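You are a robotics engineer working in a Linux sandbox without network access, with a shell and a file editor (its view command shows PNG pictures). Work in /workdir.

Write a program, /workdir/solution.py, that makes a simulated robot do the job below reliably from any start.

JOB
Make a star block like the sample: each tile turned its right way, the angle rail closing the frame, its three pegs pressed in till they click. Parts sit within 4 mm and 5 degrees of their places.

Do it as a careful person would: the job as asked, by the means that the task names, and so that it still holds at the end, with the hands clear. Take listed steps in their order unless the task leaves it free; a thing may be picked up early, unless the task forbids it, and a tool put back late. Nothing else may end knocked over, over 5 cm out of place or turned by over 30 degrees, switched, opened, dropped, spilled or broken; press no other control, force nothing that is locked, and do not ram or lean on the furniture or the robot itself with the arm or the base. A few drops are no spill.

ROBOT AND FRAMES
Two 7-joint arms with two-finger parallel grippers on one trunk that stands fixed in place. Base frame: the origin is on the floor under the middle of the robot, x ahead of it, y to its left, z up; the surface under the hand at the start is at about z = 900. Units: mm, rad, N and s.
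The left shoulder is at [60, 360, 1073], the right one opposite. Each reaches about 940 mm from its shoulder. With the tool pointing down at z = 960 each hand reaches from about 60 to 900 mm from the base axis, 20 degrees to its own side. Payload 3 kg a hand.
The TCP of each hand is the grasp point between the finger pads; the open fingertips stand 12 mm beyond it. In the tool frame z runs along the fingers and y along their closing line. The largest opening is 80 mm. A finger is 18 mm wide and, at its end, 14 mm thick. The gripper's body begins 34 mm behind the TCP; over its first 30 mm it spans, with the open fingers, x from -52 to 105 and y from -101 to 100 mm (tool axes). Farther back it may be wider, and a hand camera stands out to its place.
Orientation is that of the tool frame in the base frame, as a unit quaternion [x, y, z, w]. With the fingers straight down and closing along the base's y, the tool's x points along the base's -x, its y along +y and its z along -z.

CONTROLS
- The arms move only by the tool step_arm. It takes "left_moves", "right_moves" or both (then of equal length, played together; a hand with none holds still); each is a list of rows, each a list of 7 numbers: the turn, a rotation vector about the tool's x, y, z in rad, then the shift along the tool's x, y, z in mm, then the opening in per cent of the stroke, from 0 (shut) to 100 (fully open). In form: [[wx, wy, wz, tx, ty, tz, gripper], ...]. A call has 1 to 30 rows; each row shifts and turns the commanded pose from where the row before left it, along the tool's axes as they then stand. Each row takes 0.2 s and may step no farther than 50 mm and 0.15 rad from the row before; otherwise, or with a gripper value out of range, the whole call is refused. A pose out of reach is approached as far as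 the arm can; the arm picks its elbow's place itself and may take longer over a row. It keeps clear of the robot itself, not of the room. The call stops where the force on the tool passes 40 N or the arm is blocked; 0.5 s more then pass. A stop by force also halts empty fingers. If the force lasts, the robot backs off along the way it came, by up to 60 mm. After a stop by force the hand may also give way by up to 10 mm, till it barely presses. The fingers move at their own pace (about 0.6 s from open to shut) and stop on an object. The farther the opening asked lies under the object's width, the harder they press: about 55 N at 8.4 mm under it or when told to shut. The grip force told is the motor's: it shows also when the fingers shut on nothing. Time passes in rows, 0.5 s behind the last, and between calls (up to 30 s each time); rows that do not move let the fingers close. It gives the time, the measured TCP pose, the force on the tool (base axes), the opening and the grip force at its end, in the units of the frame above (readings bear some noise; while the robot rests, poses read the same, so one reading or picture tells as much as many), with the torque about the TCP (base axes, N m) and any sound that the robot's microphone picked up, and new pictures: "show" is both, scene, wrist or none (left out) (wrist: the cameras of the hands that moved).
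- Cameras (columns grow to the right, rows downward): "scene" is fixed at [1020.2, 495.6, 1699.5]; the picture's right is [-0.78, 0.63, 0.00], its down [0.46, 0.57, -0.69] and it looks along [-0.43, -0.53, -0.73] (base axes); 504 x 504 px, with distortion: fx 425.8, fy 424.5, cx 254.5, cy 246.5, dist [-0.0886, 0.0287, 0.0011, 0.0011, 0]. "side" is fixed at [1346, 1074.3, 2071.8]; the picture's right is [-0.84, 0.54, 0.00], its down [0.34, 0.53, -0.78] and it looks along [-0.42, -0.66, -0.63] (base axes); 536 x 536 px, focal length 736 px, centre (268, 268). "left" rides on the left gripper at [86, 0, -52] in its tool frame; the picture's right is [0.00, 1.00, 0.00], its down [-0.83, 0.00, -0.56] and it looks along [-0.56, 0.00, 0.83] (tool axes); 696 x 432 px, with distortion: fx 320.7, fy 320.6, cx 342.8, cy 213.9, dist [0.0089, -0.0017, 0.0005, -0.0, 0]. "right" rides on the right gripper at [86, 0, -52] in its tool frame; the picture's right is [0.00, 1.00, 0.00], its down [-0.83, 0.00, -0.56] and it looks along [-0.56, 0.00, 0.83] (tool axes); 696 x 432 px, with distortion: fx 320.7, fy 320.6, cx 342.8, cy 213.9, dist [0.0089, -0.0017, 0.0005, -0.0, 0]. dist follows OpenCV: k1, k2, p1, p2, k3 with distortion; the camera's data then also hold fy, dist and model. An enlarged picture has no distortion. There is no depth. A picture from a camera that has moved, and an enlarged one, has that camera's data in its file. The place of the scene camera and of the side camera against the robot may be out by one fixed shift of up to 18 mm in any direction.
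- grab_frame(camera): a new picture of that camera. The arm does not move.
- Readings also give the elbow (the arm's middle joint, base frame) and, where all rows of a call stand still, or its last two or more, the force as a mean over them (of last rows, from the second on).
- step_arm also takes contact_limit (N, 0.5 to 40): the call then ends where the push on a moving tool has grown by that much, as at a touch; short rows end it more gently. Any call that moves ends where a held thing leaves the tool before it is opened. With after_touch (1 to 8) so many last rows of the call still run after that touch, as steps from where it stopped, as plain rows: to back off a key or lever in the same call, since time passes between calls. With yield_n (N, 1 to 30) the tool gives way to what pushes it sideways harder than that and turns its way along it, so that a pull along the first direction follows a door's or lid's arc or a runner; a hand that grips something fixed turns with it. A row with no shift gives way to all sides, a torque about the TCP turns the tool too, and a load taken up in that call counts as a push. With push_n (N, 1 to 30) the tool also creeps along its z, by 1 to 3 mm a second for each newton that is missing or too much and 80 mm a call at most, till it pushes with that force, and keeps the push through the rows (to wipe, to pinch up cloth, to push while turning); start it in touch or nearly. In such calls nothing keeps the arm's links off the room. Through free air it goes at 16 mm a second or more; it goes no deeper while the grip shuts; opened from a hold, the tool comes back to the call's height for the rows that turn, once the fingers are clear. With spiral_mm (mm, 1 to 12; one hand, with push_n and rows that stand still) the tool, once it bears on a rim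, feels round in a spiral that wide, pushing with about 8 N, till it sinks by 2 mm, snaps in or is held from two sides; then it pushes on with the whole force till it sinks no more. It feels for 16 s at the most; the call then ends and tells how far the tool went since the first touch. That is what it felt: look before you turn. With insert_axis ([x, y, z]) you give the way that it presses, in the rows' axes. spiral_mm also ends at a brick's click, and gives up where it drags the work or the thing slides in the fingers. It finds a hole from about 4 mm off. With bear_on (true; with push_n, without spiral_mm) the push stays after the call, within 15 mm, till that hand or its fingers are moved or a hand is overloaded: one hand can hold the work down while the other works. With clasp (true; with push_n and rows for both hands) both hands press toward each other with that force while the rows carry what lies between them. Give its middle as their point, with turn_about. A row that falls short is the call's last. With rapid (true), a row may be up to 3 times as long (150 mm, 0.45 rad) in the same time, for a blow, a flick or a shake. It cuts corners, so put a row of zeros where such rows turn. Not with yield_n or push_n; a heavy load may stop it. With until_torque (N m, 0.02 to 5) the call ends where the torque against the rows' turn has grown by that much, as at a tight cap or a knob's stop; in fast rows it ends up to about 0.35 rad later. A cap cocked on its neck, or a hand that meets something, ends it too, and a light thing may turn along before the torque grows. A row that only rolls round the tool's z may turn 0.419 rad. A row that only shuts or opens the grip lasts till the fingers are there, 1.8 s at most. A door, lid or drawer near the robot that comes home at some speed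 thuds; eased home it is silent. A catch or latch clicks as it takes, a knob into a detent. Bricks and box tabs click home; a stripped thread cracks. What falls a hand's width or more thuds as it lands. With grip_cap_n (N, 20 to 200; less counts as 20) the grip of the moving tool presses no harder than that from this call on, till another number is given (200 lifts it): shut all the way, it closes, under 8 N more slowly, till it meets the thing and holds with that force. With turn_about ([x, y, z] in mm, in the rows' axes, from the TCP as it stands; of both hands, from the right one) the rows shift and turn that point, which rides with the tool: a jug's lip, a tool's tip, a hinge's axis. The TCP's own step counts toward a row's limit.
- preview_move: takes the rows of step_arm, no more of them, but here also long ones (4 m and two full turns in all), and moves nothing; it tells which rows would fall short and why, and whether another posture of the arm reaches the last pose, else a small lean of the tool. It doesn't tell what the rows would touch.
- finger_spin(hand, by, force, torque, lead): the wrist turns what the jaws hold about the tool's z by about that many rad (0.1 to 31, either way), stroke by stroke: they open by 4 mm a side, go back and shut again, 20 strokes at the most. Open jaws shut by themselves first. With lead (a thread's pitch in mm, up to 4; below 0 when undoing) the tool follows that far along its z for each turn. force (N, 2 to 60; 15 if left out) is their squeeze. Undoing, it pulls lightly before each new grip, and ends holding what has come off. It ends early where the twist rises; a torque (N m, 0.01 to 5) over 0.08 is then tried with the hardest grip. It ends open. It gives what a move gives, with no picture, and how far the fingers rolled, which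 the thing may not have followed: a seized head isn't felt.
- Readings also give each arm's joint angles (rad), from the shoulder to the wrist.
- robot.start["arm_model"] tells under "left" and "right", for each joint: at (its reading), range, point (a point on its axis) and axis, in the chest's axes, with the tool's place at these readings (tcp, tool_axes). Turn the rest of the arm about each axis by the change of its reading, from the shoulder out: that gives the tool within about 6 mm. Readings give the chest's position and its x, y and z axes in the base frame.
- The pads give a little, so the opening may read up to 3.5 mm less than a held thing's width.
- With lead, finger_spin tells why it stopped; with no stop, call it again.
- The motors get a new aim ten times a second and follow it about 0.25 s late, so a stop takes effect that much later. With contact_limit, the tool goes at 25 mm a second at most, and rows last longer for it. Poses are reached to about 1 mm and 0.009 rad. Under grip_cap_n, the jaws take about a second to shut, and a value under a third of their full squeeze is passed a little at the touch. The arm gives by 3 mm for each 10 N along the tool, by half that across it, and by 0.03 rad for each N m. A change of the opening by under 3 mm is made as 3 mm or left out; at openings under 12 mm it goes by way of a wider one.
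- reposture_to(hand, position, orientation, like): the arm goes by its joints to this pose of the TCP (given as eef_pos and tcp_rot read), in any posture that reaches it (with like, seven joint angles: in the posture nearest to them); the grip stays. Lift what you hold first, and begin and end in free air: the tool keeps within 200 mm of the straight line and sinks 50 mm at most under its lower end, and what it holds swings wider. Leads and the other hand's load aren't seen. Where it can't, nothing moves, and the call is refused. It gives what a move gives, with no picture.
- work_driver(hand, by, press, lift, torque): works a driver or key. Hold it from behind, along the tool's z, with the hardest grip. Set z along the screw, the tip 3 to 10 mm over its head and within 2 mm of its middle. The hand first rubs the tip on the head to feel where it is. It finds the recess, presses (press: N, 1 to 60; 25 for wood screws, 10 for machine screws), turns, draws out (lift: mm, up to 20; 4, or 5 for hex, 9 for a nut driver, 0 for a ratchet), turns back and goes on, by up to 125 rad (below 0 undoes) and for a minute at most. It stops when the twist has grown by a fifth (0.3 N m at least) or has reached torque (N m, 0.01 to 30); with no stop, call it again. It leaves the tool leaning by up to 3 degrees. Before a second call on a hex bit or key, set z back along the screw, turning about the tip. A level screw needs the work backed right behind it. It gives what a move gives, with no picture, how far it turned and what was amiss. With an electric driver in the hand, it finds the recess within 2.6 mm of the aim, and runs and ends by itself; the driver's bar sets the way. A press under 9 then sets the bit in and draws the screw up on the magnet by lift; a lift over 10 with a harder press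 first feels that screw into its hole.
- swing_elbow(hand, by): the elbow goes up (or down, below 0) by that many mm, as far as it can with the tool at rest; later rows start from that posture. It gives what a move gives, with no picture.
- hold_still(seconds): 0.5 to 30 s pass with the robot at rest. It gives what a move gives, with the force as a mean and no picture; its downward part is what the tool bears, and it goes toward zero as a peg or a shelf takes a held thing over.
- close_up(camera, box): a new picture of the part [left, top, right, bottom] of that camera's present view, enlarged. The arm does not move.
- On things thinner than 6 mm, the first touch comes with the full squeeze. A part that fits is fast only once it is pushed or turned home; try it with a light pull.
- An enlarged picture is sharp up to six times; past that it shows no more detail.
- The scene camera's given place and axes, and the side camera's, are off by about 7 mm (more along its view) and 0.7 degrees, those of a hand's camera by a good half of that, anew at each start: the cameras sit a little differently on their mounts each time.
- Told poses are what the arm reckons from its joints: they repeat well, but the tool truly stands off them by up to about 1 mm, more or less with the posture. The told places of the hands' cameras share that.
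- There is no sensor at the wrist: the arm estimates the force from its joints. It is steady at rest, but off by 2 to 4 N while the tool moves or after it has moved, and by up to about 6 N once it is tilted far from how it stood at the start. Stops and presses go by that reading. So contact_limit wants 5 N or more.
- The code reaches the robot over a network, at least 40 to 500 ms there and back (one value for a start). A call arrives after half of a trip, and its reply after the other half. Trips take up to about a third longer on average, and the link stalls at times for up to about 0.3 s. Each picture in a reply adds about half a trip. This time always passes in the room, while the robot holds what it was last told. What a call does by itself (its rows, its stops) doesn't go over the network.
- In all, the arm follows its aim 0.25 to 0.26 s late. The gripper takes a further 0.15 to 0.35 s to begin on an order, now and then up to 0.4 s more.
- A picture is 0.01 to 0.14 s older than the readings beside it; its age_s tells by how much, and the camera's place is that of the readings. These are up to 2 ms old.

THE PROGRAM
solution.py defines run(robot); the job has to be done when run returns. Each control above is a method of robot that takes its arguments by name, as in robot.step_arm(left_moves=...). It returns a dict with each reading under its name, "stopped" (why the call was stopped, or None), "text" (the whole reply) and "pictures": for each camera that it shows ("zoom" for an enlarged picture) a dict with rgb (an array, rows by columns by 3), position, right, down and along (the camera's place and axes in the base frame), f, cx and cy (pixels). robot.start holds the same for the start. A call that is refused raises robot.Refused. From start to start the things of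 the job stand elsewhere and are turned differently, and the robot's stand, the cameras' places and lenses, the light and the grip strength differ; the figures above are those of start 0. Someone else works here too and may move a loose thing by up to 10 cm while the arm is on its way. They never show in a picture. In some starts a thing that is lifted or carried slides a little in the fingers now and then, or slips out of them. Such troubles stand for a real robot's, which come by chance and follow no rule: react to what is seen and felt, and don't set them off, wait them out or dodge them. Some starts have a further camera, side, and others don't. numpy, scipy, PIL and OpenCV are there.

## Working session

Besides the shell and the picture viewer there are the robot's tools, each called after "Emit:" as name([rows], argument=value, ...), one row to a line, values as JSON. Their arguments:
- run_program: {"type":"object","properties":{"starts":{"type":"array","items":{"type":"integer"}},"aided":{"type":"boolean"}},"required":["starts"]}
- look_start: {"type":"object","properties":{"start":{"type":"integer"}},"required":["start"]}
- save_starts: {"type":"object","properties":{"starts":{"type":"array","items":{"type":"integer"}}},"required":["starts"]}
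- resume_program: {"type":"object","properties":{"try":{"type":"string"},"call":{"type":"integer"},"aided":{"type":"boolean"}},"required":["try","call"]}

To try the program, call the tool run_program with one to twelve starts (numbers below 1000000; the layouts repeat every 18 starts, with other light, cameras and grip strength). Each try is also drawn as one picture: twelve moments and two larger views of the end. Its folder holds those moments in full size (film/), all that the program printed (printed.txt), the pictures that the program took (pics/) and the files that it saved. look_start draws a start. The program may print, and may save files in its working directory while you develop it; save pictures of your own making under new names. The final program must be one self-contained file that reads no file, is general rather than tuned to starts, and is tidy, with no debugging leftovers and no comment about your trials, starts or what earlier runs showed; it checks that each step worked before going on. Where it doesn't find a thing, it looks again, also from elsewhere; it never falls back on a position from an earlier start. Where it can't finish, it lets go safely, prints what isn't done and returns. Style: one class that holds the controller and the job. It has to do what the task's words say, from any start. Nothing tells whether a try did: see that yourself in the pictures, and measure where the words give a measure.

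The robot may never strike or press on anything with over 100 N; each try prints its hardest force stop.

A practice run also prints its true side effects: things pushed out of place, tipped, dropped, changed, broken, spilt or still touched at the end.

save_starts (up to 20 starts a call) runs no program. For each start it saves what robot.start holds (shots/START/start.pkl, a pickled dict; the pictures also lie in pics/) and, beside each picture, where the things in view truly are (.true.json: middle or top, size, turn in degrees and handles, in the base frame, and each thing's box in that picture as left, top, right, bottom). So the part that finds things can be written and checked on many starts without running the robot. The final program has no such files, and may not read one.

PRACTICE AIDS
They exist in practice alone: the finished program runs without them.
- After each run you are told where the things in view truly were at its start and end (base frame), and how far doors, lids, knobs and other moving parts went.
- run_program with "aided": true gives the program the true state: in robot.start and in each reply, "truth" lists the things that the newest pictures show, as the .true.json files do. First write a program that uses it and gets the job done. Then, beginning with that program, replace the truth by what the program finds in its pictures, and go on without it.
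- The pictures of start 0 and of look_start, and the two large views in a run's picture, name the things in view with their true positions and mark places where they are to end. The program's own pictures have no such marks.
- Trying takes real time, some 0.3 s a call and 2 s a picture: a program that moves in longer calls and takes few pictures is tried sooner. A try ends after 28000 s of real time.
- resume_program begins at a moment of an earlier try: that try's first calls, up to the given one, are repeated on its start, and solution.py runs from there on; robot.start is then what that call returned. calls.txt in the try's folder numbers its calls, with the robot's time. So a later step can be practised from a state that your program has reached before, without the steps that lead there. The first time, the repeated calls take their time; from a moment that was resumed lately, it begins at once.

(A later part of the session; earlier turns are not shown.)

```bash
cd /workdir && wc -l src/*.py && ls dev runs | head -100
```

```text
  294 src/finders.py
  244 src/head.py
  857 src/job.py
  220 src/motion.py
  244 src/vision.py
 1859 total
dev:
_res.py
a.png
b.png
b1.py
b2.py
ba.py
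base.py
build.py
cam.py
data.pkl
debug.py
e1.py
e2.py
e3.py
e4.py
ed.py
lib.py
m_right0.png
m_right1.png
m_right2.png
mont.py
new_job.py
res.py
sheet.py
t1.py
t10.py
t11.py
t12.py
t13.py
t14.py
t15.py
t16.py
t17.py
t18.py
t2.py
t20.py
t3.py
t4.py
t5.py
t6.py
t7.py
t8.py
t9.py

runs:
002_start1
003_start2
004_start2
005_start2
006_start0
006_start3
006_start5
007_start1
007_start12
007_start13
007_start14
007_start17
007_start26
007_start29
007_start43
008_start0
008_start1
009_start0
009_start1
009_start5
010_start1
011_start0
011_start1
011_start12
011_start5
012_start1
013_start1
014_start1
015_start0
015_start12
015_start16
015_start3
015_start5
015_start9
016_start3
017_start3
018_start3
```

```bash
cd /workdir && cat src/head.py src/vision.py
```

```text
"""Lay a star block like the sample, close its frame with the angle rail and press in the pegs.

Lengths are in mm, angles in degrees. A pose is a 4 x 4 matrix in the base frame. A stance is a pose
of a hand written as [x, y, z, yaw, pitch, roll], in which all angles are zero with the fingers down.
"""
import itertools
from types import SimpleNamespace

import cv2
import numpy as np
from scipy.ndimage import gaussian_filter1d, maximum_filter1d
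from scipy.optimize import least_squares
from scipy.spatial.transform import Rotation

# The parts. Each has its frame on its underside, with z up; a peg has it on top of its head.
TABLE_Z, MAT_Z = 900.0, 903.0
TILE, TILE_H, TILE_PITCH = 40.0, 16.0, 40.3
BOARD, INNER, FLOOR_H = 99.15, 81.4, 14.0       # half widths; the fixed rails are at +x and +y
RAIL_W, RAIL_H, RAIL_LEG = 18.0, 14.0, 170.5    # from the corner hole, the legs run along +x and +y
RAIL_HOLES = np.array([[0.0, 0.0], [0.0, 151.4], [151.4, 0.0]])
RAIL_RUNS = np.array([[(1, 0, 0), (0, 1, 0)], [(0, 1, 0), (0, -1, 0)], [(1, 0, 0), (-1, 0, 0)]])   # on from each hole
RAIL_SEAT = -90.15                              # x and y of the corner hole on the board
HOLDER, HOLDER_H, PEG_SPACING = (18.0, 70.0), 22.0, 50.0
HEAD_R, HEAD_H, CHAMFER, SHAFT_R, SHAFT_H = 7.5, 14.0, 1.5, 4.0, 22.0
PEG_H, PEG_PROUD = HEAD_H + SHAFT_H, 17.0       # its length, and how far it stands out of its holder
LEVELS = (MAT_Z, MAT_Z + FLOOR_H, MAT_Z + FLOOR_H + TILE_H)     # where a dropped thing may come to lie

# The hand, in the tool frame.
TIP, FINGER_W, FINGER_T, STROKE = 12.3, 18.0, 14.0, 80.0
CAMERA = np.array([[0, -0.829, -0.559, 86], [1, 0, 0, 0], [0, -0.559, 0.829, -52], [0, 0, 0, 1]])
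FINGERS_DOWN = np.diag([-1.0, 1.0, -1.0, 1.0])
POSTURE = [0.3, 0.3, 0.0, 1.5, 0.0, 1.7, 0.3]   # joint angles with the elbow up
OVERHEAD = 965.0                                # the TCP's height at which a load clears all parts
LEANS = sorted([*range(-30, 31, 5), 33, 36, 39, 42], key=abs)


# ---------------------------------------------------------------- geometry

def frame(x=0.0, y=0.0, z=0.0, yaw=0.0, pitch=0.0, roll=0.0):
    pose = np.eye(4)
    pose[:3, :3] = Rotation.from_euler("ZYX", [yaw, pitch, roll], degrees=True).as_matrix()
    pose[:3, 3] = x, y, z
    return pose


def coords(pose):
    """The six numbers that frame() takes."""
    return np.r_[pose[:3, 3], Rotation.from_matrix(pose[:3, :3]).as_euler("ZYX", degrees=True)]


def inverse(pose):
    return np.linalg.inv(pose)


def place(pose, points):
    return np.asarray(points, float) @ pose[:3, :3].T + pose[:3, 3]


def distance(one, other):
    """How far apart two poses lie, seen from above."""
    return np.linalg.norm(one[:2, 3] - other[:2, 3])


def slope(pose):
    """The angle between a pose's z and the vertical."""
    return np.degrees(np.arccos(np.clip(pose[2, 2], -1, 1)))


def shifted(pose, by):
    return frame(*by) @ pose


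def heading_of(peg):
    """The direction in which a lying peg's tip points."""
    return np.degrees(np.arctan2(-peg[1, 2], -peg[0, 2]))


def listed(thing, things):
    return any(thing is other for other in things)


def wrap(angle, period=360.0):
    return (angle + period / 2) % period - period / 2


def tool_pose(stance):
    x, y, z, yaw, pitch, roll = stance
    return frame(x, y, z, yaw, pitch, -roll) @ FINGERS_DOWN


def stance_of(pose, near_yaw):
    x, y, z, yaw, pitch, roll = coords(pose @ FINGERS_DOWN)
    return np.array([x, y, z, near_yaw + wrap(yaw - near_yaw), pitch, -roll])


def raised(stance, by):
    return np.asarray(stance, float) + [0, 0, by, 0, 0, 0]


def segments(points, piece):
    """Cut a polyline into pieces of about that length, sparing its corners."""
    points, out = np.asarray(points, float), []
    for a, b in zip(points[:-1], points[1:]):
        length = np.linalg.norm(b - a)
        cuts = np.linspace(1.0, length - 1.0, max(1, round(length / piece)) + 1)
        cuts = a + np.outer(cuts, (b - a) / length)
        out.append(np.stack([cuts[:-1], cuts[1:]], 1))
    return np.concatenate(out)


def outline(corners, z, piece):
    return segments([(x, y, z) for x, y in [*corners, corners[0]]], piece)


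def circle(x, y, z, radius, sides=10):
    turn = np.linspace(0, 2 * np.pi, sides + 1)
    radius = radius / np.cos(0.8 * np.pi / sides)
    ring = np.c_[x + radius * np.cos(turn), y + radius * np.sin(turn), np.full(sides + 1, z)]
    return np.stack([ring[:-1], ring[1:]], 1)


def prism(corners, height, piece):
    posts = [segments([(x, y, 0), (x, y, height)], piece) for x, y in corners]
    return np.concatenate([outline(corners, height, piece), outline(corners, 0, piece), *posts])


def rectangle(x, y):
    return [(x, y), (-x, y), (-x, -y), (x, -y)]


def square(half, z=0.0):
    return np.array([(x, y, z) for x, y in rectangle(half, half)])


def shape(edges, boxes, top=None, top_z=0.0):
    """A part's look: its edges in short pieces, its body as boxes, and the outline to search for."""
    return SimpleNamespace(edges=np.concatenate(edges), boxes=np.array(boxes, float),
                           top=top, top_z=top_z)


def tile_shape(halved):
    half = TILE / 2
    corners = rectangle(half, half)
    edges = [prism(corners, TILE_H, 7.5)]
    if halved:
        edges.append(segments([(-half, half, TILE_H), (half, -half, TILE_H)], 7.5))
    return shape(edges, [[(-half, -half, 0), (half, half, TILE_H)]], corners, TILE_H)


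def board_shape():
    b, i, low, high = BOARD, INNER, FLOOR_H, FLOOR_H + RAIL_H
    floor = [(i, i), (-b, i), (-b, -b), (i, -b)]
    rails = [(b, b), (-b, b), (-b, i), (i, i), (i, -b), (b, -b)]
    edges = [outline(floor, low, 12), outline(rails, high, 12), outline(rectangle(b, b), 0, 12)]
    edges += [circle(x, y, low, 4.1, 8) for x, y in RAIL_HOLES + RAIL_SEAT]
    boxes = [[(-b, -b, 0), (b, b, low)], [(i, -b, 0), (b, b, high)], [(-b, i, 0), (b, b, high)]]
    return shape(edges, boxes, floor, low)


def rail_shape():
    w, leg = RAIL_W / 2, RAIL_LEG
    corners = [(-w, -w), (leg, -w), (leg, w), (w, w), (w, leg), (-w, leg)]
    edges = [prism(corners, RAIL_H, 12)] + [circle(x, y, RAIL_H, 4.5, 8) for x, y in RAIL_HOLES]
    boxes = [[(-w, -w, 0), (leg, w, RAIL_H)], [(-w, -w, 0), (w, leg, RAIL_H)]]
    return shape(edges, boxes, corners, RAIL_H)


def holder_shape():
    x, y = HOLDER
    return shape([prism(rectangle(x, y), HOLDER_H, 9)], [[(-x, -y, 0), (x, y, HOLDER_H)]],
                 rectangle(x, y), HOLDER_H)


def peg_shape(eye):
    """A peg as it looks from this point in its own frame."""
    away, end = max(np.hypot(*eye[:2]), 2 * HEAD_R), CHAMFER - PEG_H
    edges = [circle(0, 0, 0, HEAD_R - CHAMFER, 20)] if eye[2] > 0 else []
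    for radius, top, bottom in ((HEAD_R, -CHAMFER, -HEAD_H), (SHAFT_R, -HEAD_H, end)):
        x = radius ** 2 / away
        y = np.sqrt(radius ** 2 - x ** 2)
        edges += [segments([(x, side * y, top), (x, side * y, bottom)], 3) for side in (1, -1)]
        for z in (top, bottom) if radius == HEAD_R else (bottom,):
            rim = circle(0, 0, z, radius, round(2.7 * radius))
            whole = eye[2] > away if z == top else eye[2] < z
            edges.append(rim[whole | (rim[:, :, 0].mean(1) > x)])
    r, s = 0.85 * HEAD_R, 0.85 * SHAFT_R
    boxes = [[(-r, -0.6 * r, -HEAD_H), (r, 0.6 * r, -CHAMFER)], [(-0.6 * r, -r, -HEAD_H), (0.6 * r, r, -CHAMFER)],
             [(-s, -s, end), (s, s, -HEAD_H)]]
    return shape([place(frame(yaw=np.degrees(np.arctan2(eye[1], eye[0]))), np.concatenate(edges))], boxes)


def lying_peg_shape():
    """The outline of a peg on its side, with its tip toward +x."""
    half = [(0, HEAD_R), (HEAD_H, HEAD_R), (HEAD_H, SHAFT_R), (PEG_H, SHAFT_R)]
    corners = half + [(x, -y) for x, y in half[::-1]]
    return shape([outline(corners, 0, 4)], [], corners, 0.0)


PLAIN_TILE, HALVED_TILE = tile_shape(False), tile_shape(True)
BOARD_SHAPE, RAIL_SHAPE, HOLDER_SHAPE = board_shape(), rail_shape(), holder_shape()
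PEG_SHAPE, LYING_PEG = peg_shape(np.array([100.0, 0, 0])), lying_peg_shape()
PEG_AT_REST = frame(-PEG_H / 2, 0, HEAD_R + 0.5, 0, -84)
RAIL_HOME = frame(RAIL_SEAT, RAIL_SEAT, FLOOR_H)
HOLE_SHAPE = shape([circle(0, 0, 0, 4.5, 16)], [])


def solids(body, pose, margin=0.0):
    """A part's boxes as (base-to-part transform, low corner, high corner)."""
    back = inverse(pose)
    return [(back, low - margin, high + margin) for low, high in body.boxes]


def inside(points, boxes):
    """Whether any of the points lies in any of the solids."""
    return any(np.all((low < local) & (local < high), -1).any()
               for back, low, high in boxes for local in [place(back, points)])


def finger_boxes(width):
    boxes = []
    for side in (1, -1):
        pad = sorted([side * width / 2, side * (width / 2 + FINGER_T)])
        shank = sorted([side * (width / 2 + 5), side * (width / 2 + 29)])
        boxes += [[(-FINGER_W / 2, pad[0], -10), (FINGER_W / 2, pad[1], TIP)],
                  [(-11, shank[0], -36), (11, shank[1], -10)]]
    return SimpleNamespace(boxes=np.array(boxes, float))


def hand_points(width):
    """Points on the hand's underside in the tool frame, and the room that each needs."""
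    half = width / 2
    rungs = [(half, TIP), (half + FINGER_T / 2, TIP), (half + FINGER_T, TIP), (half + FINGER_T, -6),
             (half + 20, -14), (half + 29, -26)]
    fingers = [(x, side * y, z) for x in (-9, 0, 9) for side in (1, -1) for y, z in rungs]
    body = [*itertools.product((-22, 0, 22), np.linspace(-101, 101, 15), [-34]),
            *itertools.product((-30, 30), (-101, 101), (-60, -100)),
            *itertools.product((-52, -37), (-22, 0, 22), [-45]),
            *itertools.product((66, 86, 106), (-20, 0, 20), (-38, -70))]
    return np.array(fingers + body, float), np.repeat([1.0, 3.5], [len(fingers), len(body)])


def lowest(lean):
    """How far the fingertips of a leaning hand reach below the TCP."""
    return TIP * np.cos(np.radians(lean)) + FINGER_W / 2 * abs(np.sin(np.radians(lean)))

# ---------------------------------------------------------------- vision

def make_view(picture, tool, mount, balance, width):
    """A hand camera's picture, corrected for its colour cast and its mount's error (tool frame)."""
    told = np.eye(4)
    told[:3] = np.c_[picture["right"], picture["down"], picture["along"], picture["position"]]
    camera = tool @ mount @ inverse(tool) @ told
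    return SimpleNamespace(
        image=(picture["rgb"] * balance).astype(np.float32), tool=tool, told=told, camera=camera,
        eye=camera[:3, 3], focal=np.array([picture["f"], picture.get("fy", picture["f"])]),
        centre=np.array([picture["cx"], picture["cy"]]), dist=picture.get("dist", np.zeros(5)),
        fingers=solids(finger_boxes(width), tool, 1.5))


def camera_pose(view, mount):
    """Where the view's camera would be with this error of its mount."""
    return view.tool @ mount @ inverse(view.tool) @ view.told


def project(view, points, camera=None):
    local = place(inverse(view.camera if camera is None else camera), points)
    x, y = np.moveaxis(local[..., :2] / np.maximum(local[..., 2:], 1.0), -1, 0)
    k1, k2, p1, p2 = view.dist[:4]
    r2 = np.minimum(x * x + y * y, 3.0)
    radial = 1 + k1 * r2 + k2 * r2 * r2
    bent = np.stack([x * radial + 2 * p1 * x * y + p2 * (r2 + 2 * x * x),
                     y * radial + 2 * p2 * x * y + p1 * (r2 + 2 * y * y)], -1)
    return bent * view.focal + view.centre


def sample(image, pixels):
    grid = pixels.reshape(-1, pixels.shape[-2], 2).astype(np.float32)
    values = cv2.remap(image, grid, None, cv2.INTER_LINEAR, borderMode=cv2.BORDER_REPLICATE)
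    return values.reshape(*pixels.shape[:-1], -1)


def in_frame(view, points, border=3):
    pixels = project(view, points)
    return np.all((pixels > border) & (pixels < np.array(view.image.shape[1::-1]) - 1 - border), -1)


def in_sight(view, points, blinds=(), border=3):
    """Which points lie in the picture with no finger or other solid before them."""
    seen = in_frame(view, points, border)
    for back, low, high in [*view.fingers, *blinds]:
        start, end = place(back, view.eye), place(back, points)
        step = np.where(np.abs(end - start) < 1e-6, 1e-6, end - start)
        near, far = (low - start) / step, (high - start) / step
        enter, leave = np.minimum(near, far).max(-1), np.maximum(near, far).min(-1)
        seen &= ~((enter < leave) & (enter < 1) & (leave > 0))
    return seen


def contrast(change):
    """The size of a relative change of colour; hue counts more than shade, which shadows alter."""
    shade = change.mean(-1, keepdims=True)
    return np.sqrt(shade[..., 0] ** 2 + 2.5 * ((change - shade) ** 2).sum(-1))


def normals(ends):
    along = ends[:, 1] - ends[:, 0]
    return along[:, ::-1] * [-1, 1] / np.linalg.norm(along, axis=1, keepdims=True)


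def edge_profiles(view, ends, span):
    """For each projected piece of edge, the edge strength at offsets up to span pixels across it."""
    along, normal = ends[:, 1] - ends[:, 0], normals(ends)
    count = int(2 * (span + 6))
    offsets = np.arange(-count, count + 1) / 2
    spots = ends[:, None, 0] + np.linspace(0.1, 0.9, 7)[:, None] * along[:, None]
    colours = sample(view.image, spots[:, :, None] + offsets[:, None] * normal[:, None, None])
    light = ((colours + 15) ** 1.8).mean(1)     # a lens blurs light, not pixel values
    slope = gaussian_filter1d(light, 1.8, axis=1, order=1)
    strength = contrast(1.33 * slope / maximum_filter1d(light, 15, axis=1))
    return offsets[10:-10], strength[:, 10:-10]


def sensitivity(view, pose, points, normal):
    """Pixels that the points move along their normals for each of the six coordinates."""
    base = project(view, place(pose, points))
    moved = [project(view, place(pose @ frame(*step), points)) for step in 0.05 * np.eye(6)]
    return np.stack([((each - base) * normal).sum(1) / 0.05 for each in moved], 1)


def fit(view, body, pose, reach, blinds=(), about=np.eye(4)):
    """Snap a part's edges onto the picture.

    reach gives how far each coordinate may be off, in the part's frame or in the frame "about" on it.
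    The result holds the pose, the share of visible edges that were found there, and those edge points.
    """
    reach = np.array(reach, float)
    free = np.flatnonzero(reach)
    result = SimpleNamespace(pose=pose, quality=0.0, count=0)
    drift = np.zeros(len(free))
    for scale, window in ((1.0, None), (0.3, None), (0, 2.5), (0, 1.5), (0, 1.5)):
        ends = project(view, place(pose, body.edges))
        middles = body.edges.mean(1)
        usable = in_sight(view, place(pose, middles), [*blinds, *solids(body, pose, -0.4)], 6)
        usable &= np.linalg.norm(ends[:, 1] - ends[:, 0], axis=1) > 1.5
        if usable.sum() < 8:
            return result
        ends, middles = ends[usable], middles[usable]
        normal = normals(ends)
        gain = sensitivity(view, pose @ about, place(inverse(about), middles), normal)[:, free]
        if window is None:
            step = best_shift(view, ends, gain, scale * reach[free])
        else:
            offsets, strength = edge_profiles(view, ends, window)
            offset, weight = nearest_edges(offsets, strength)
            step = np.zeros(len(free))
            stiffness = 0.5 / reach[free] ** 2
            for _ in range(4):
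                trust = weight / (1 + ((offset - gain @ step) / 0.6) ** 2)
                step = np.linalg.solve(gain.T @ (trust[:, None] * gain) + np.diag(stiffness),
                                       gain.T @ (trust * offset) - stiffness * drift)
        drift += step
        pose = pose @ about @ frame(*np.bincount(free, step, 6)) @ inverse(about)
    found = (weight > 0.3) & (np.abs(offset - gain @ step) < 1.1)
    return SimpleNamespace(pose=pose, quality=found.mean(), count=int(found.sum()),
                           points=middles[found], normal=normal[found],
                           pixels=(ends.mean(1) + offset[:, None] * normal)[found])


def best_fit(view, body, guesses, reach, blinds=(), about=np.eye(4), bias=0.0):
    """The best of the fits from several guesses; the first one wins unless it is worse by the bias."""
    fits = [fit(view, body, guess, reach, blinds, about) for guess in guesses]
    best = max(fits, key=lambda found: found.quality)
    return best if best.quality > fits[0].quality + bias else fits[0]


def best_shift(view, ends, gain, reach):
    """Search a grid of pose changes for the one that puts the most pieces on edges."""
    spans = np.percentile(np.abs(gain), 85, axis=0) * reach
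    cell = 1.0
    while np.prod(2 * np.round(spans / cell) + 1) > 9000:
        cell *= 1.15
    axes = [np.linspace(-r, r, 2 * n + 1) if n else [0.0]
            for r, n in zip(reach, np.round(spans / cell).astype(int))]
    steps = np.stack(np.meshgrid(*axes, indexing="ij"), -1).reshape(-1, len(reach))
    moves = steps @ gain.T
    offsets, strength = edge_profiles(view, ends, min(np.abs(moves).max() + 1, 120))
    merit = gaussian_filter1d(strength / (strength + 0.05), 0.9 * cell, axis=1)
    index = np.clip(np.round(2 * (moves - offsets[0])).astype(int), 0, len(offsets) - 1)
    score = merit[np.arange(len(ends)), index].mean(1)
    return steps[np.argmax(score - 0.01 * ((steps / reach) ** 2).sum(1))]


def nearest_edges(offsets, strength):
    """Each profile's best peak, with a weight that is zero where it has none."""
    inner = strength[:, 1:-1]
    peaks = np.where((inner >= strength[:, :-2]) & (inner > strength[:, 2:]), inner, 0)
    best = np.argmax(np.sqrt(peaks) / (1 + (offsets[1:-1] / 2.5) ** 2), 1)
    rows = np.arange(len(best))
    before, at, after = (strength[rows, best + k] for k in range(3))
    shift = np.clip(0.25 * (before - after) / np.minimum(before - 2 * at + after, -1e-9), -0.3, 0.3)
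    height = peaks[rows, best]
    return offsets[best + 1] + shift, height ** 2 / (height ** 2 + 0.025 ** 2)


def plan_view(view, plane, radius, scale=1.5):
    """Edge strength in 24 directions round the origin of a plane, as if seen from straight above it."""
    steps = np.arange(-radius, radius, scale)
    grid = place(plane, np.stack(np.meshgrid(steps, steps, [0.0], indexing="ij"), -1)[:, :, 0])
    coarse = in_sight(view, grid[::3, ::3])
    seen = np.kron(coarse, np.ones((3, 3), bool))[:len(steps), :len(steps)]
    rows, columns = np.flatnonzero(seen.any(1)), np.flatnonzero(seen.any(0))
    if len(rows) < 30 or len(columns) < 30:
        return None
    window = np.s_[rows[0]:rows[-1] + 1, columns[0]:columns[-1] + 1]
    grid, seen = grid[window], seen[window]
    zoom = view.focal[0] * scale / np.linalg.norm(view.eye - grid[seen].mean(0))
    image = cv2.GaussianBlur(view.image, (0, 0), max(0.4 * zoom, 0.3))
    logs = cv2.GaussianBlur(np.log(sample(image, project(view, grid)) + 15), (0, 0), 0.8)
    shade = logs.mean(-1, keepdims=True)
    logs = shade / np.sqrt(3) + (logs - shade) * np.sqrt(2.5)
    dx, dy = np.gradient(logs.astype(np.float32), axis=(0, 1))
    maps = []
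    for angle in np.radians(np.arange(24) * 7.5):
        cos, sin = np.float32(np.cos(angle)), np.float32(np.sin(angle))
        u, v = np.mgrid[-4:5, -4:5]
        line = np.exp(-((u * cos + v * sin) / 3.5) ** 2 - ((v * cos - u * sin) / 0.7) ** 2)
        across, along = (np.linalg.norm(cv2.filter2D(part, -1, (line / line.sum()).astype(np.float32)),
                                        axis=-1) for part in (dy * cos - dx * sin, dx * cos + dy * sin))
        clean = np.maximum(across - along, 0)
        maps.append(np.where(seen, np.log(0.12 + clean / (clean + 0.06)), np.log(0.3)).astype(np.float32))
    return SimpleNamespace(maps=maps, origin=plane @ frame(steps[rows[0]], steps[columns[0]]), scale=scale)


def search(plan, body, symmetry, limit):
    """The likeliest poses of a part whose top outline lies in the plan view's plane."""
    if plan is None:
        return []
    size = np.abs(np.array(body.top) - np.mean(body.top, 0)).max()
    pieces = outline(body.top, 0, max(9, size / 4))[..., :2]
    middles, runs = pieces.mean(1), pieces[:, 1] - pieces[:, 0]
    hub = middles.mean(0)
    angles = np.degrees(np.arctan2(runs[:, 1], runs[:, 0]))
    pad = int(np.linalg.norm(middles - hub, axis=1).max() / plan.scale) + 2
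    slack = np.ones((3, 3) if size > 30 else (1, 1), np.uint8)
    maps = [np.pad(cv2.dilate(m, slack), pad, constant_values=np.log(0.25)) for m in plan.maps]
    rows, columns = plan.maps[0].shape
    best, best_yaw = np.full((rows, columns), -np.inf, np.float32), np.zeros((rows, columns))
    for yaw in np.arange(0, symmetry, 7.5 if size < 30 else 2.5):
        shifts = np.round((middles - hub) @ frame(yaw=yaw)[:2, :2].T / plan.scale).astype(int) + pad
        score = np.zeros((rows, columns), np.float32)
        for (i, j), angle in zip(shifts, angles):
            score += maps[round((angle + yaw) / 7.5) % 24][i:i + rows, j:j + columns]
        best_yaw[score > best] = yaw
        best = np.maximum(best, score)
    best = np.exp(best / len(middles))
    peaks = np.argwhere((best >= cv2.dilate(best, np.ones((9, 9), np.uint8))) & (best > 0.33))
    peaks = sorted(peaks, key=lambda p: -best[tuple(p)])[:limit]
    return [plan.origin @ frame(i * plan.scale, j * plan.scale, -body.top_z, best_yaw[i, j]) @ frame(*-hub)
            for i, j in peaks]


def colours_at(view, points):
    return sample(view.image, project(view, np.atleast_2d(points))[None])[0]


def chroma(colours):
    """Log ratios red to green and green to blue."""
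    logs = np.log(np.asarray(colours) + 8.0)
    return np.stack([logs[..., 0] - logs[..., 1], logs[..., 1] - logs[..., 2]], -1)


def calibrate(views, fits, board, trust):
    """The camera's error on its mount and the board's pose that best explain fits from several sides.

    trust is how far the given pose of the board may be off.
    """
    def misses(x):
        mount, pose = CAMERA @ frame(*x[:6]) @ inverse(CAMERA), board @ frame(*x[6:])
        out = [x[:6] / [5, 5, 5, 0.4, 0.4, 0.4], x[6:] / [trust, trust, 0.5, trust / 3]]
        for view, found in zip(views, fits):
            pixels = project(view, place(pose, found.points), camera_pose(view, mount))
            out.append(((pixels - found.pixels) * found.normal).sum(1) / 3)
        return np.concatenate(out)

    x = least_squares(misses, np.zeros(10)).x
    spread = 3 * np.median(np.abs(misses(x)))
    return CAMERA @ frame(*x[:6]) @ inverse(CAMERA), board @ frame(*x[6:]), spread
```

```bash
cd /workdir && cat src/finders.py
```

```text
# ---------------------------------------------------------------- finding the parts

PALETTE = {"blue": (-0.21, -0.44), "cream": (0.07, 0.13), "red": (0.8, 0.05), "yellow": (0.22, 0.76),
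           "wood": (0.26, 0.45), "brown": (0.4, 0.32), "green": (-1.0, 0.35)}
KINDS = {"plain": ("cream", "cream"), "blue": ("blue", "cream"), "red": ("red", "yellow")}
LOOKS = {"cream": ["cream", "wood", "brown"], "blue": ["blue"], "red": ["red"], "yellow": ["yellow", "wood"]}
STOCK = {"plain": 4, "blue": 8, "red": 4}
SURE = 0.8      # the share of its edges that must show for a tile to be beyond doubt
CELLS = list(itertools.product(range(4), repeat=2))
TILE_CORNERS = square(TILE / 2, TILE_H)
TILE_RIM = outline(rectangle(TILE / 2 - 1, TILE / 2 - 1), 4, 6)[:, 0]
TILE_CORE = np.r_[square(TILE / 4, TILE_H / 2), [(0, 0, TILE_H / 2)]]
FOOTPRINT = np.array(list(itertools.product(range(-30, 31, 10), range(-30, 31, 10), [8])))
QUARTERS = np.array([place(frame(yaw=turn), [(8, 0, TILE_H), (12, 0, TILE_H), (15, 8, TILE_H),
                                             (15, 0, TILE_H), (15, -8, TILE_H)])
                     for turn in (0, 90, 180, 270)])


def colour_names(colours):
    gaps = np.linalg.norm(chroma(colours)[..., None, :] - np.array(list(PALETTE.values())), axis=-1)
    return np.array(list(PALETTE))[gaps.argmin(-1)]


def cell_pose(cell, turn=0.0):
    """A tile's place on the board; cells count from the corner of the fixed rails."""
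    x, y = INNER - TILE_PITCH * (np.array(cell) + 0.5)
    return frame(x, y, FLOOR_H, turn)


def body_of(kind):
    return PLAIN_TILE if kind == "plain" else HALVED_TILE


def decode(names, seen=True, agreement=0.7):
    """A tile's kind, or None, from the colours in its quarters, and the turn of its dark half."""
    seen, best = np.broadcast_to(seen, names.shape), (agreement, None, 0)
    for (kind, halves), k in itertools.product(KINDS.items(), range(4)):
        shares = [np.isin(names[rows], LOOKS[colour])[seen[rows]].sum() / max(seen[rows].sum(), 3)
                  for colour, rows in zip(halves, np.roll(range(4), -k).reshape(2, 2))]
        if min(shares) > best[0] + 1e-6:
            best = min(shares), kind, 0 if kind == "plain" else 90 * k
    return best[1:]


def read_tile(view, pose, blinds=(), agreement=0.55):
    """The kind of the tile at this pose, or None, and the pose turned to match its colours."""
    points = place(pose, QUARTERS)
    names = colour_names(sample(view.image, project(view, points)))
    kind, turn = decode(names, in_sight(view, points, blinds), agreement)
    return kind, pose @ frame(yaw=turn)


def on_level(view, pose, z):
    """The level tile standing at height z whose top lies on the same line of sight."""
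    top = place(pose, [0, 0, TILE_H])
    top = view.eye + (top - view.eye) * (view.eye[2] - z - TILE_H) / (view.eye[2] - top[2])
    return frame(top[0], top[1], z, coords(pose)[3])


def ground_under(view, pose, radius):
    """The height of the mat or of the table, whichever shows round this place."""
    ring = place(pose, circle(0, 0, 0, radius, 24)[:, 0])
    return MAT_Z if np.mean(colour_names(colours_at(view, ring)) == "green") > 0.3 else TABLE_Z


def fit_tile(view, kind, guess, blinds, tilt=0.0):
    """The tile of this kind whose outline shows about at the guessed pose, or None."""
    found = fit(view, body_of(kind), guess, [3, 3, tilt / 3, 6, tilt, tilt], blinds)
    if found.count < 14 or found.quality < 0.62:
        return None
    on_top = found.points[found.points[:, 2] == TILE_H]
    sides = [np.sum(sign * on_top[:, axis] == TILE / 2) for axis in (0, 1) for sign in (1, -1)]
    return SimpleNamespace(kind=kind, pose=found.pose, quality=found.quality) if sorted(sides)[1] > 1 else None


def measure_tile(view, guess, blinds, tilt=0.0):
    """The tile that lies about at the guessed pose, told by its colours, or None."""
    kind, pose = read_tile(view, guess, blinds)
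    if kind is None or not in_frame(view, place(pose, TILE_CORNERS), 6).all():
        return None
    tile = fit_tile(view, kind, pose, blinds, tilt)
    if tile is None or read_tile(view, tile.pose, blinds, 0.7)[0] != kind:
        return None
    if kind == "plain":
        names = colour_names(sample(view.image, project(view, place(tile.pose, QUARTERS))))
        tile.quality -= 0.15 * np.isin(names, ["wood", "brown"]).mean() + 3 * np.isin(names, ["blue", "red"]).mean()
    return tile if tile.quality > 0.62 else None


def measure_stray(view, guess, blinds):
    """The tile about at the guessed pose, at whatever height and slope it lies, or None."""
    rough = fit(view, PLAIN_TILE, guess, [3, 3, 8, 4, 6, 6], blinds)
    tile = measure_tile(view, rough.pose, blinds, 6) if rough.quality > 0.5 else None
    if tile is None or slope(tile.pose) > 9:
        return tile
    level = min(ground_under(view, tile.pose, 34), *LEVELS[1:], key=lambda z: abs(z - tile.pose[2, 3]))
    return measure_tile(view, on_level(view, tile.pose, level), blinds)


def measure_hold(view, body, hold):
    """How far the part in the hand has slid from this hold, as a pose in the tool frame, or None."""
    def attempt(x, z, pitch, reach):
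        guess = view.tool @ frame(x, 0, z, 0, pitch) @ inverse(hold)
        return fit(view, body, guess, reach, about=hold)

    found = attempt(0, 0, 0, [2, 2, 2, 0, 1.5, 0])
    if found.quality < 0.85:
        slides = itertools.product((0, -4, 4, -8, 8), (0, 4, 8), (0, -6, 6, -12, 12, -18, 18))
        other = max((attempt(*slide, [2.5, 1.5, 2.5, 0, 3.5, 0]) for slide in slides), key=lambda f: f.quality)
        found = other if other.quality > found.quality + 0.1 else found
    measure_hold.last = found.quality, found.count, coords(inverse(view.tool) @ found.pose @ hold)  #DBG
    return inverse(view.tool) @ found.pose @ hold if found.quality > 0.6 else None


def find_tiles(view, centre, radius, known=(), blinds=()):
    """The tiles that lie on the table or the mat round the centre; known poses are tried first."""
    plan = plan_view(view, frame(*centre[:2], (TABLE_Z + MAT_Z) / 2 + TILE_H), radius)
    tiles = []
    for guess in [*known, *search(plan, PLAIN_TILE, 90, 400)]:
        if all(distance(guess, tile.pose) > 8 for tile in tiles) and read_tile(view, guess, blinds)[0]:
            guess = on_level(view, guess, ground_under(view, guess, 34))
            tiles += filter(None, [measure_tile(view, guess, blinds)])
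    return sift(tiles)


def sift(parts, room=0.85 * TILE):
    """Of parts that would overlap, the best seen."""
    kept = []
    for part in sorted(parts, key=lambda part: -part.quality):
        if all(distance(part.pose, other.pose) > room for other in kept):
            kept.append(part)
    return kept


def find_board(view, centre):
    """The board's pose in a wide view, or None."""
    hub = frame(*np.mean(BOARD_SHAPE.top, 0))
    strip = np.linspace(-70, 50, 9)
    best = None
    for pose in search(plan_view(view, frame(*centre[:2], MAT_Z + FLOOR_H), 450, 2.0), BOARD_SHAPE, 90, 5):
        for turn in (0, 90, 180, 270):
            guess = pose @ hub @ frame(yaw=turn) @ inverse(hub)
            light, dark = ([np.median(colours_at(view, place(guess, points))) for points in
                            ([(at, s, z) for s in strip], [(s, at, z) for s in strip])]
                           for at, z in ((RAIL_SEAT, FLOOR_H), (-RAIL_SEAT, FLOOR_H + RAIL_H)))
            if min(light) > 1.15 * max(dark):
                found = fit(view, BOARD_SHAPE, guess, [6, 6, 10, 2, 0, 0])
                if found.quality > 0.55 and (best is None or found.count > best.count):
                    best = found
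    return None if best is None else frame(*best.pose[:2, 3], MAT_Z, coords(best.pose)[3])


def read_sample(view):
    """The sample's design as {cell: (kind, turn)} and the pose of its face, or None.

    Its red and yellow middle is the anchor, and its four quarters are read together.
    """
    warm = chroma(cv2.GaussianBlur(view.image, (0, 0), 1.0)).sum(-1) > 0.6
    warm = cv2.morphologyEx(warm.astype(np.uint8), cv2.MORPH_OPEN, np.ones((5, 5)))
    blobs = cv2.findContours(warm, cv2.RETR_LIST, cv2.CHAIN_APPROX_NONE)[0]
    anchor = np.float32(square(TILE_PITCH))
    middles = {cell: TILE_PITCH * (1.5 - np.array(cell)) for cell in CELLS}
    for blob in sorted(blobs, key=cv2.contourArea, reverse=True)[:30]:
        hull = cv2.convexHull(blob)
        corners = cv2.approxPolyDP(hull, 0.05 * cv2.arcLength(hull, True), True).astype(np.float32)
        if len(corners) != 4 or cv2.contourArea(corners) < 600:
            continue
        if cv2.contourArea(corners, oriented=True) > 0:
            corners = corners[::-1].copy()
        warp = cv2.getPerspectiveTransform(anchor[:, :2].copy(), corners)
        design = {}
        for cell in CELLS:
            points = np.concatenate([place(frame(yaw=turn) @ frame(*middles[cell]), QUARTERS)
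                                     for turn in (0, 90, 180, 270)], 1)[..., :2]
            pixels = cv2.perspectiveTransform(points, warp)
            design[cell] = decode(colour_names(sample(view.image, pixels)))
        kinds = [kind for kind, _ in design.values()]
        if any(kinds.count(kind) != count for kind, count in STOCK.items()):
            continue
        edges = np.concatenate([place(frame(*middles[cell], -TILE_H, turn), body_of(kind).edges)
                                for cell, (kind, turn) in design.items()])
        face = shape([edges[np.abs(edges[:, :, 2]).max(1) < 0.1]], [])
        rays = (corners[:, 0] - view.centre) / view.focal
        _, turns, shifts, _ = cv2.solvePnPGeneric(anchor, rays, np.eye(3), None, flags=cv2.SOLVEPNP_IPPE)
        fits = []
        for turn, shift in zip(turns, shifts):
            pose = frame(*shift[:, 0])
            pose[:3, :3] = cv2.Rodrigues(turn)[0]
            rough = fit(view, face, view.camera @ pose, [2, 2, 25, 2, 12, 12])
            fits.append(fit(view, face, rough.pose, [1, 1, 10, 1, 8, 8]))
        best = max(fits, key=lambda found: found.quality)
        if best.quality > 0.5:
            return design, best.pose
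    return None


def landing_planes(centre, height, tilt):
    """The planes in which the top of a dropped thing of this height may lie: level ones, then leaning ones."""
    planes = [frame(*centre[:2], level + height) for level in LEVELS]
    return planes + [frame(*centre[:2], level + height + 8, yaw, tilt)
                     for level in LEVELS[:2] for yaw in range(0, 360, 45)]


def find_strays(view, centre, radius, blinds):
    """The tiles round the centre, whatever they lie on."""
    tiles = []
    for plane in landing_planes(centre, TILE_H, 25):
        for guess in search(plan_view(view, plane, radius), PLAIN_TILE, 90, 40 if slope(plane) < 1 else 10):
            known = any(np.linalg.norm(project(view, place(guess, [0, 0, TILE_H]))
                                       - project(view, place(tile.pose, [0, 0, TILE_H]))) < 6
                        for tile in tiles if tile.quality > SURE)
            if not known and read_tile(view, guess, blinds)[0]:
                tiles += filter(None, [measure_stray(view, guess, blinds)])
    return tiles


def measure_rail(view, guess, blinds, tilt=0.0):
    """The fit of the rail about at the guessed pose, or None."""
    points = place(guess, [(*np.roll([along, 0], k), RAIL_H) for along in range(15, 140, 8) for k in (0, 1)])
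    seen = in_sight(view, points, blinds)
    if seen.mean() < 0.5 or np.mean(colour_names(colours_at(view, points[seen])) == "green") > 0.1:
        return None
    middle = frame(RAIL_LEG / 4, RAIL_LEG / 4, RAIL_H)
    found = fit(view, RAIL_SHAPE, guess, [4, 4, 2 * tilt, 2, tilt, tilt], blinds, middle)
    if tilt:
        found = fit(view, RAIL_SHAPE, found.pose, [2, 2, tilt, 1, tilt / 2, tilt / 2], blinds, middle)
    return found if found.quality > 0.65 and found.count > 40 else None


def find_rail(view, centre, radius, blinds, known=(), dropped=False):
    """The pose of the angle rail, or None. It lies on the mat unless it was dropped."""
    guesses = list(known)
    for plane in landing_planes(centre, RAIL_H, 10)[:None if dropped else 1]:
        guesses += search(plan_view(view, plane, radius), RAIL_SHAPE, 360, 2 if dropped else 12)
    fits = filter(None, (measure_rail(view, guess, blinds, 5 * dropped) for guess in guesses))
    best = max(fits, key=lambda found: found.count, default=None)
    return best and best.pose


def find_holder(view, centre, radius, known=()):
    """The pose of the block that holds the pegs, or None."""
    plan = plan_view(view, frame(*centre[:2], TABLE_Z + HOLDER_H), radius)
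    heads = [(0, k * PEG_SPACING, HOLDER_H + PEG_PROUD - 4) for k in (-1, 0, 1)]
    between = [(x, k * PEG_SPACING, HOLDER_H) for x in (-12, 0, 12) for k in (-0.5, 0.5)]
    fits = [fit(view, HOLDER_SHAPE, guess, [4, 4, 0, 3, 0, 0]) for guess in known]
    for guess in search(plan, HOLDER_SHAPE, 180, 150):
        brass, wood = (colour_names(colours_at(view, place(guess, spots))) for spots in (heads, between))
        if "yellow" in brass and np.isin(wood, ["wood", "brown", "cream"]).mean() > 0.6:
            fits.append(fit(view, HOLDER_SHAPE, guess, [4, 4, 0, 3, 0, 0]))
    fits = [found for found in fits if found.quality > 0.5 and found.count > 20]
    return max(fits, key=lambda found: found.quality).pose if fits else None


def brass_share(view, pose, length):
    """How much of a peg at this pose, so far down from its top, has the colour of brass."""
    spots = [(x, y, z) for x, y in rectangle(1.5, 1.5) for z in np.arange(-2, -length, -2.5)]
    warm, yellow = chroma(colours_at(view, place(pose, spots))).T
    return np.mean((warm > 0.0) & (yellow > 0.6))


def measure_peg(view, guess, reach, blinds=()):
    """The peg that stands in a hole or lies about at the guessed pose, or None."""
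    found = fit(view, peg_shape(place(inverse(guess), view.eye)), guess, reach, blinds)
    found = fit(view, peg_shape(place(inverse(found.pose), view.eye)), found.pose, np.minimum(reach, 1), blinds)
    lying = slope(guess) > 45
    brass = brass_share(view, found.pose, PEG_H if lying else HEAD_H)
    measure_peg.last = found.quality, found.count, brass  #DBG
    if found.quality < 0.55 or found.count < 20 or brass < (0.82 if lying else 0.55):
        return None
    return SimpleNamespace(pose=found.pose, quality=found.quality + brass)


def measure_held_peg(view, hold, level):
    """The pose of a held peg whose tip touches this level."""
    view, peg = SimpleNamespace(**{**vars(view), "fingers": []}), view.tool @ inverse(hold)
    peg[2, 3] += level - place(peg, [0, 0, -PEG_H])[2]
    tip = frame(0, 0, -PEG_H, coords(hold @ FINGERS_DOWN)[3])
    guesses = [peg @ tip @ frame(x, pitch=pitch) @ inverse(tip) for x in (0, -4, 4) for pitch in (0, -7, 7)]
    found = best_fit(view, peg_shape(place(inverse(peg), view.eye)), guesses, [2.5, 1.5, 0, 0, 3.5, 1.5],
                     about=tip, bias=0.12)
    measure_held_peg.last = found.quality, coords(inverse(view.tool @ inverse(hold) @ tip) @ found.pose @ tip)  #DBG
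    return found.pose if found.quality > 0.55 else peg


def find_fallen_pegs(view, centre, radius, level, blinds):
    """The pegs that lie on their sides at this height."""
    pegs = []
    for guess in search(plan_view(view, frame(*centre[:2], level + HEAD_R), radius, 1.0), LYING_PEG, 360, 300):
        guess = guess @ frame(z=0.5, pitch=-84)
        if brass_share(view, guess, PEG_H) > 0.4:
            pegs += filter(None, [measure_peg(view, guess, [0, 3, 3, 0, 4, 8], blinds)])
    return sift(pegs, PEG_H)
```

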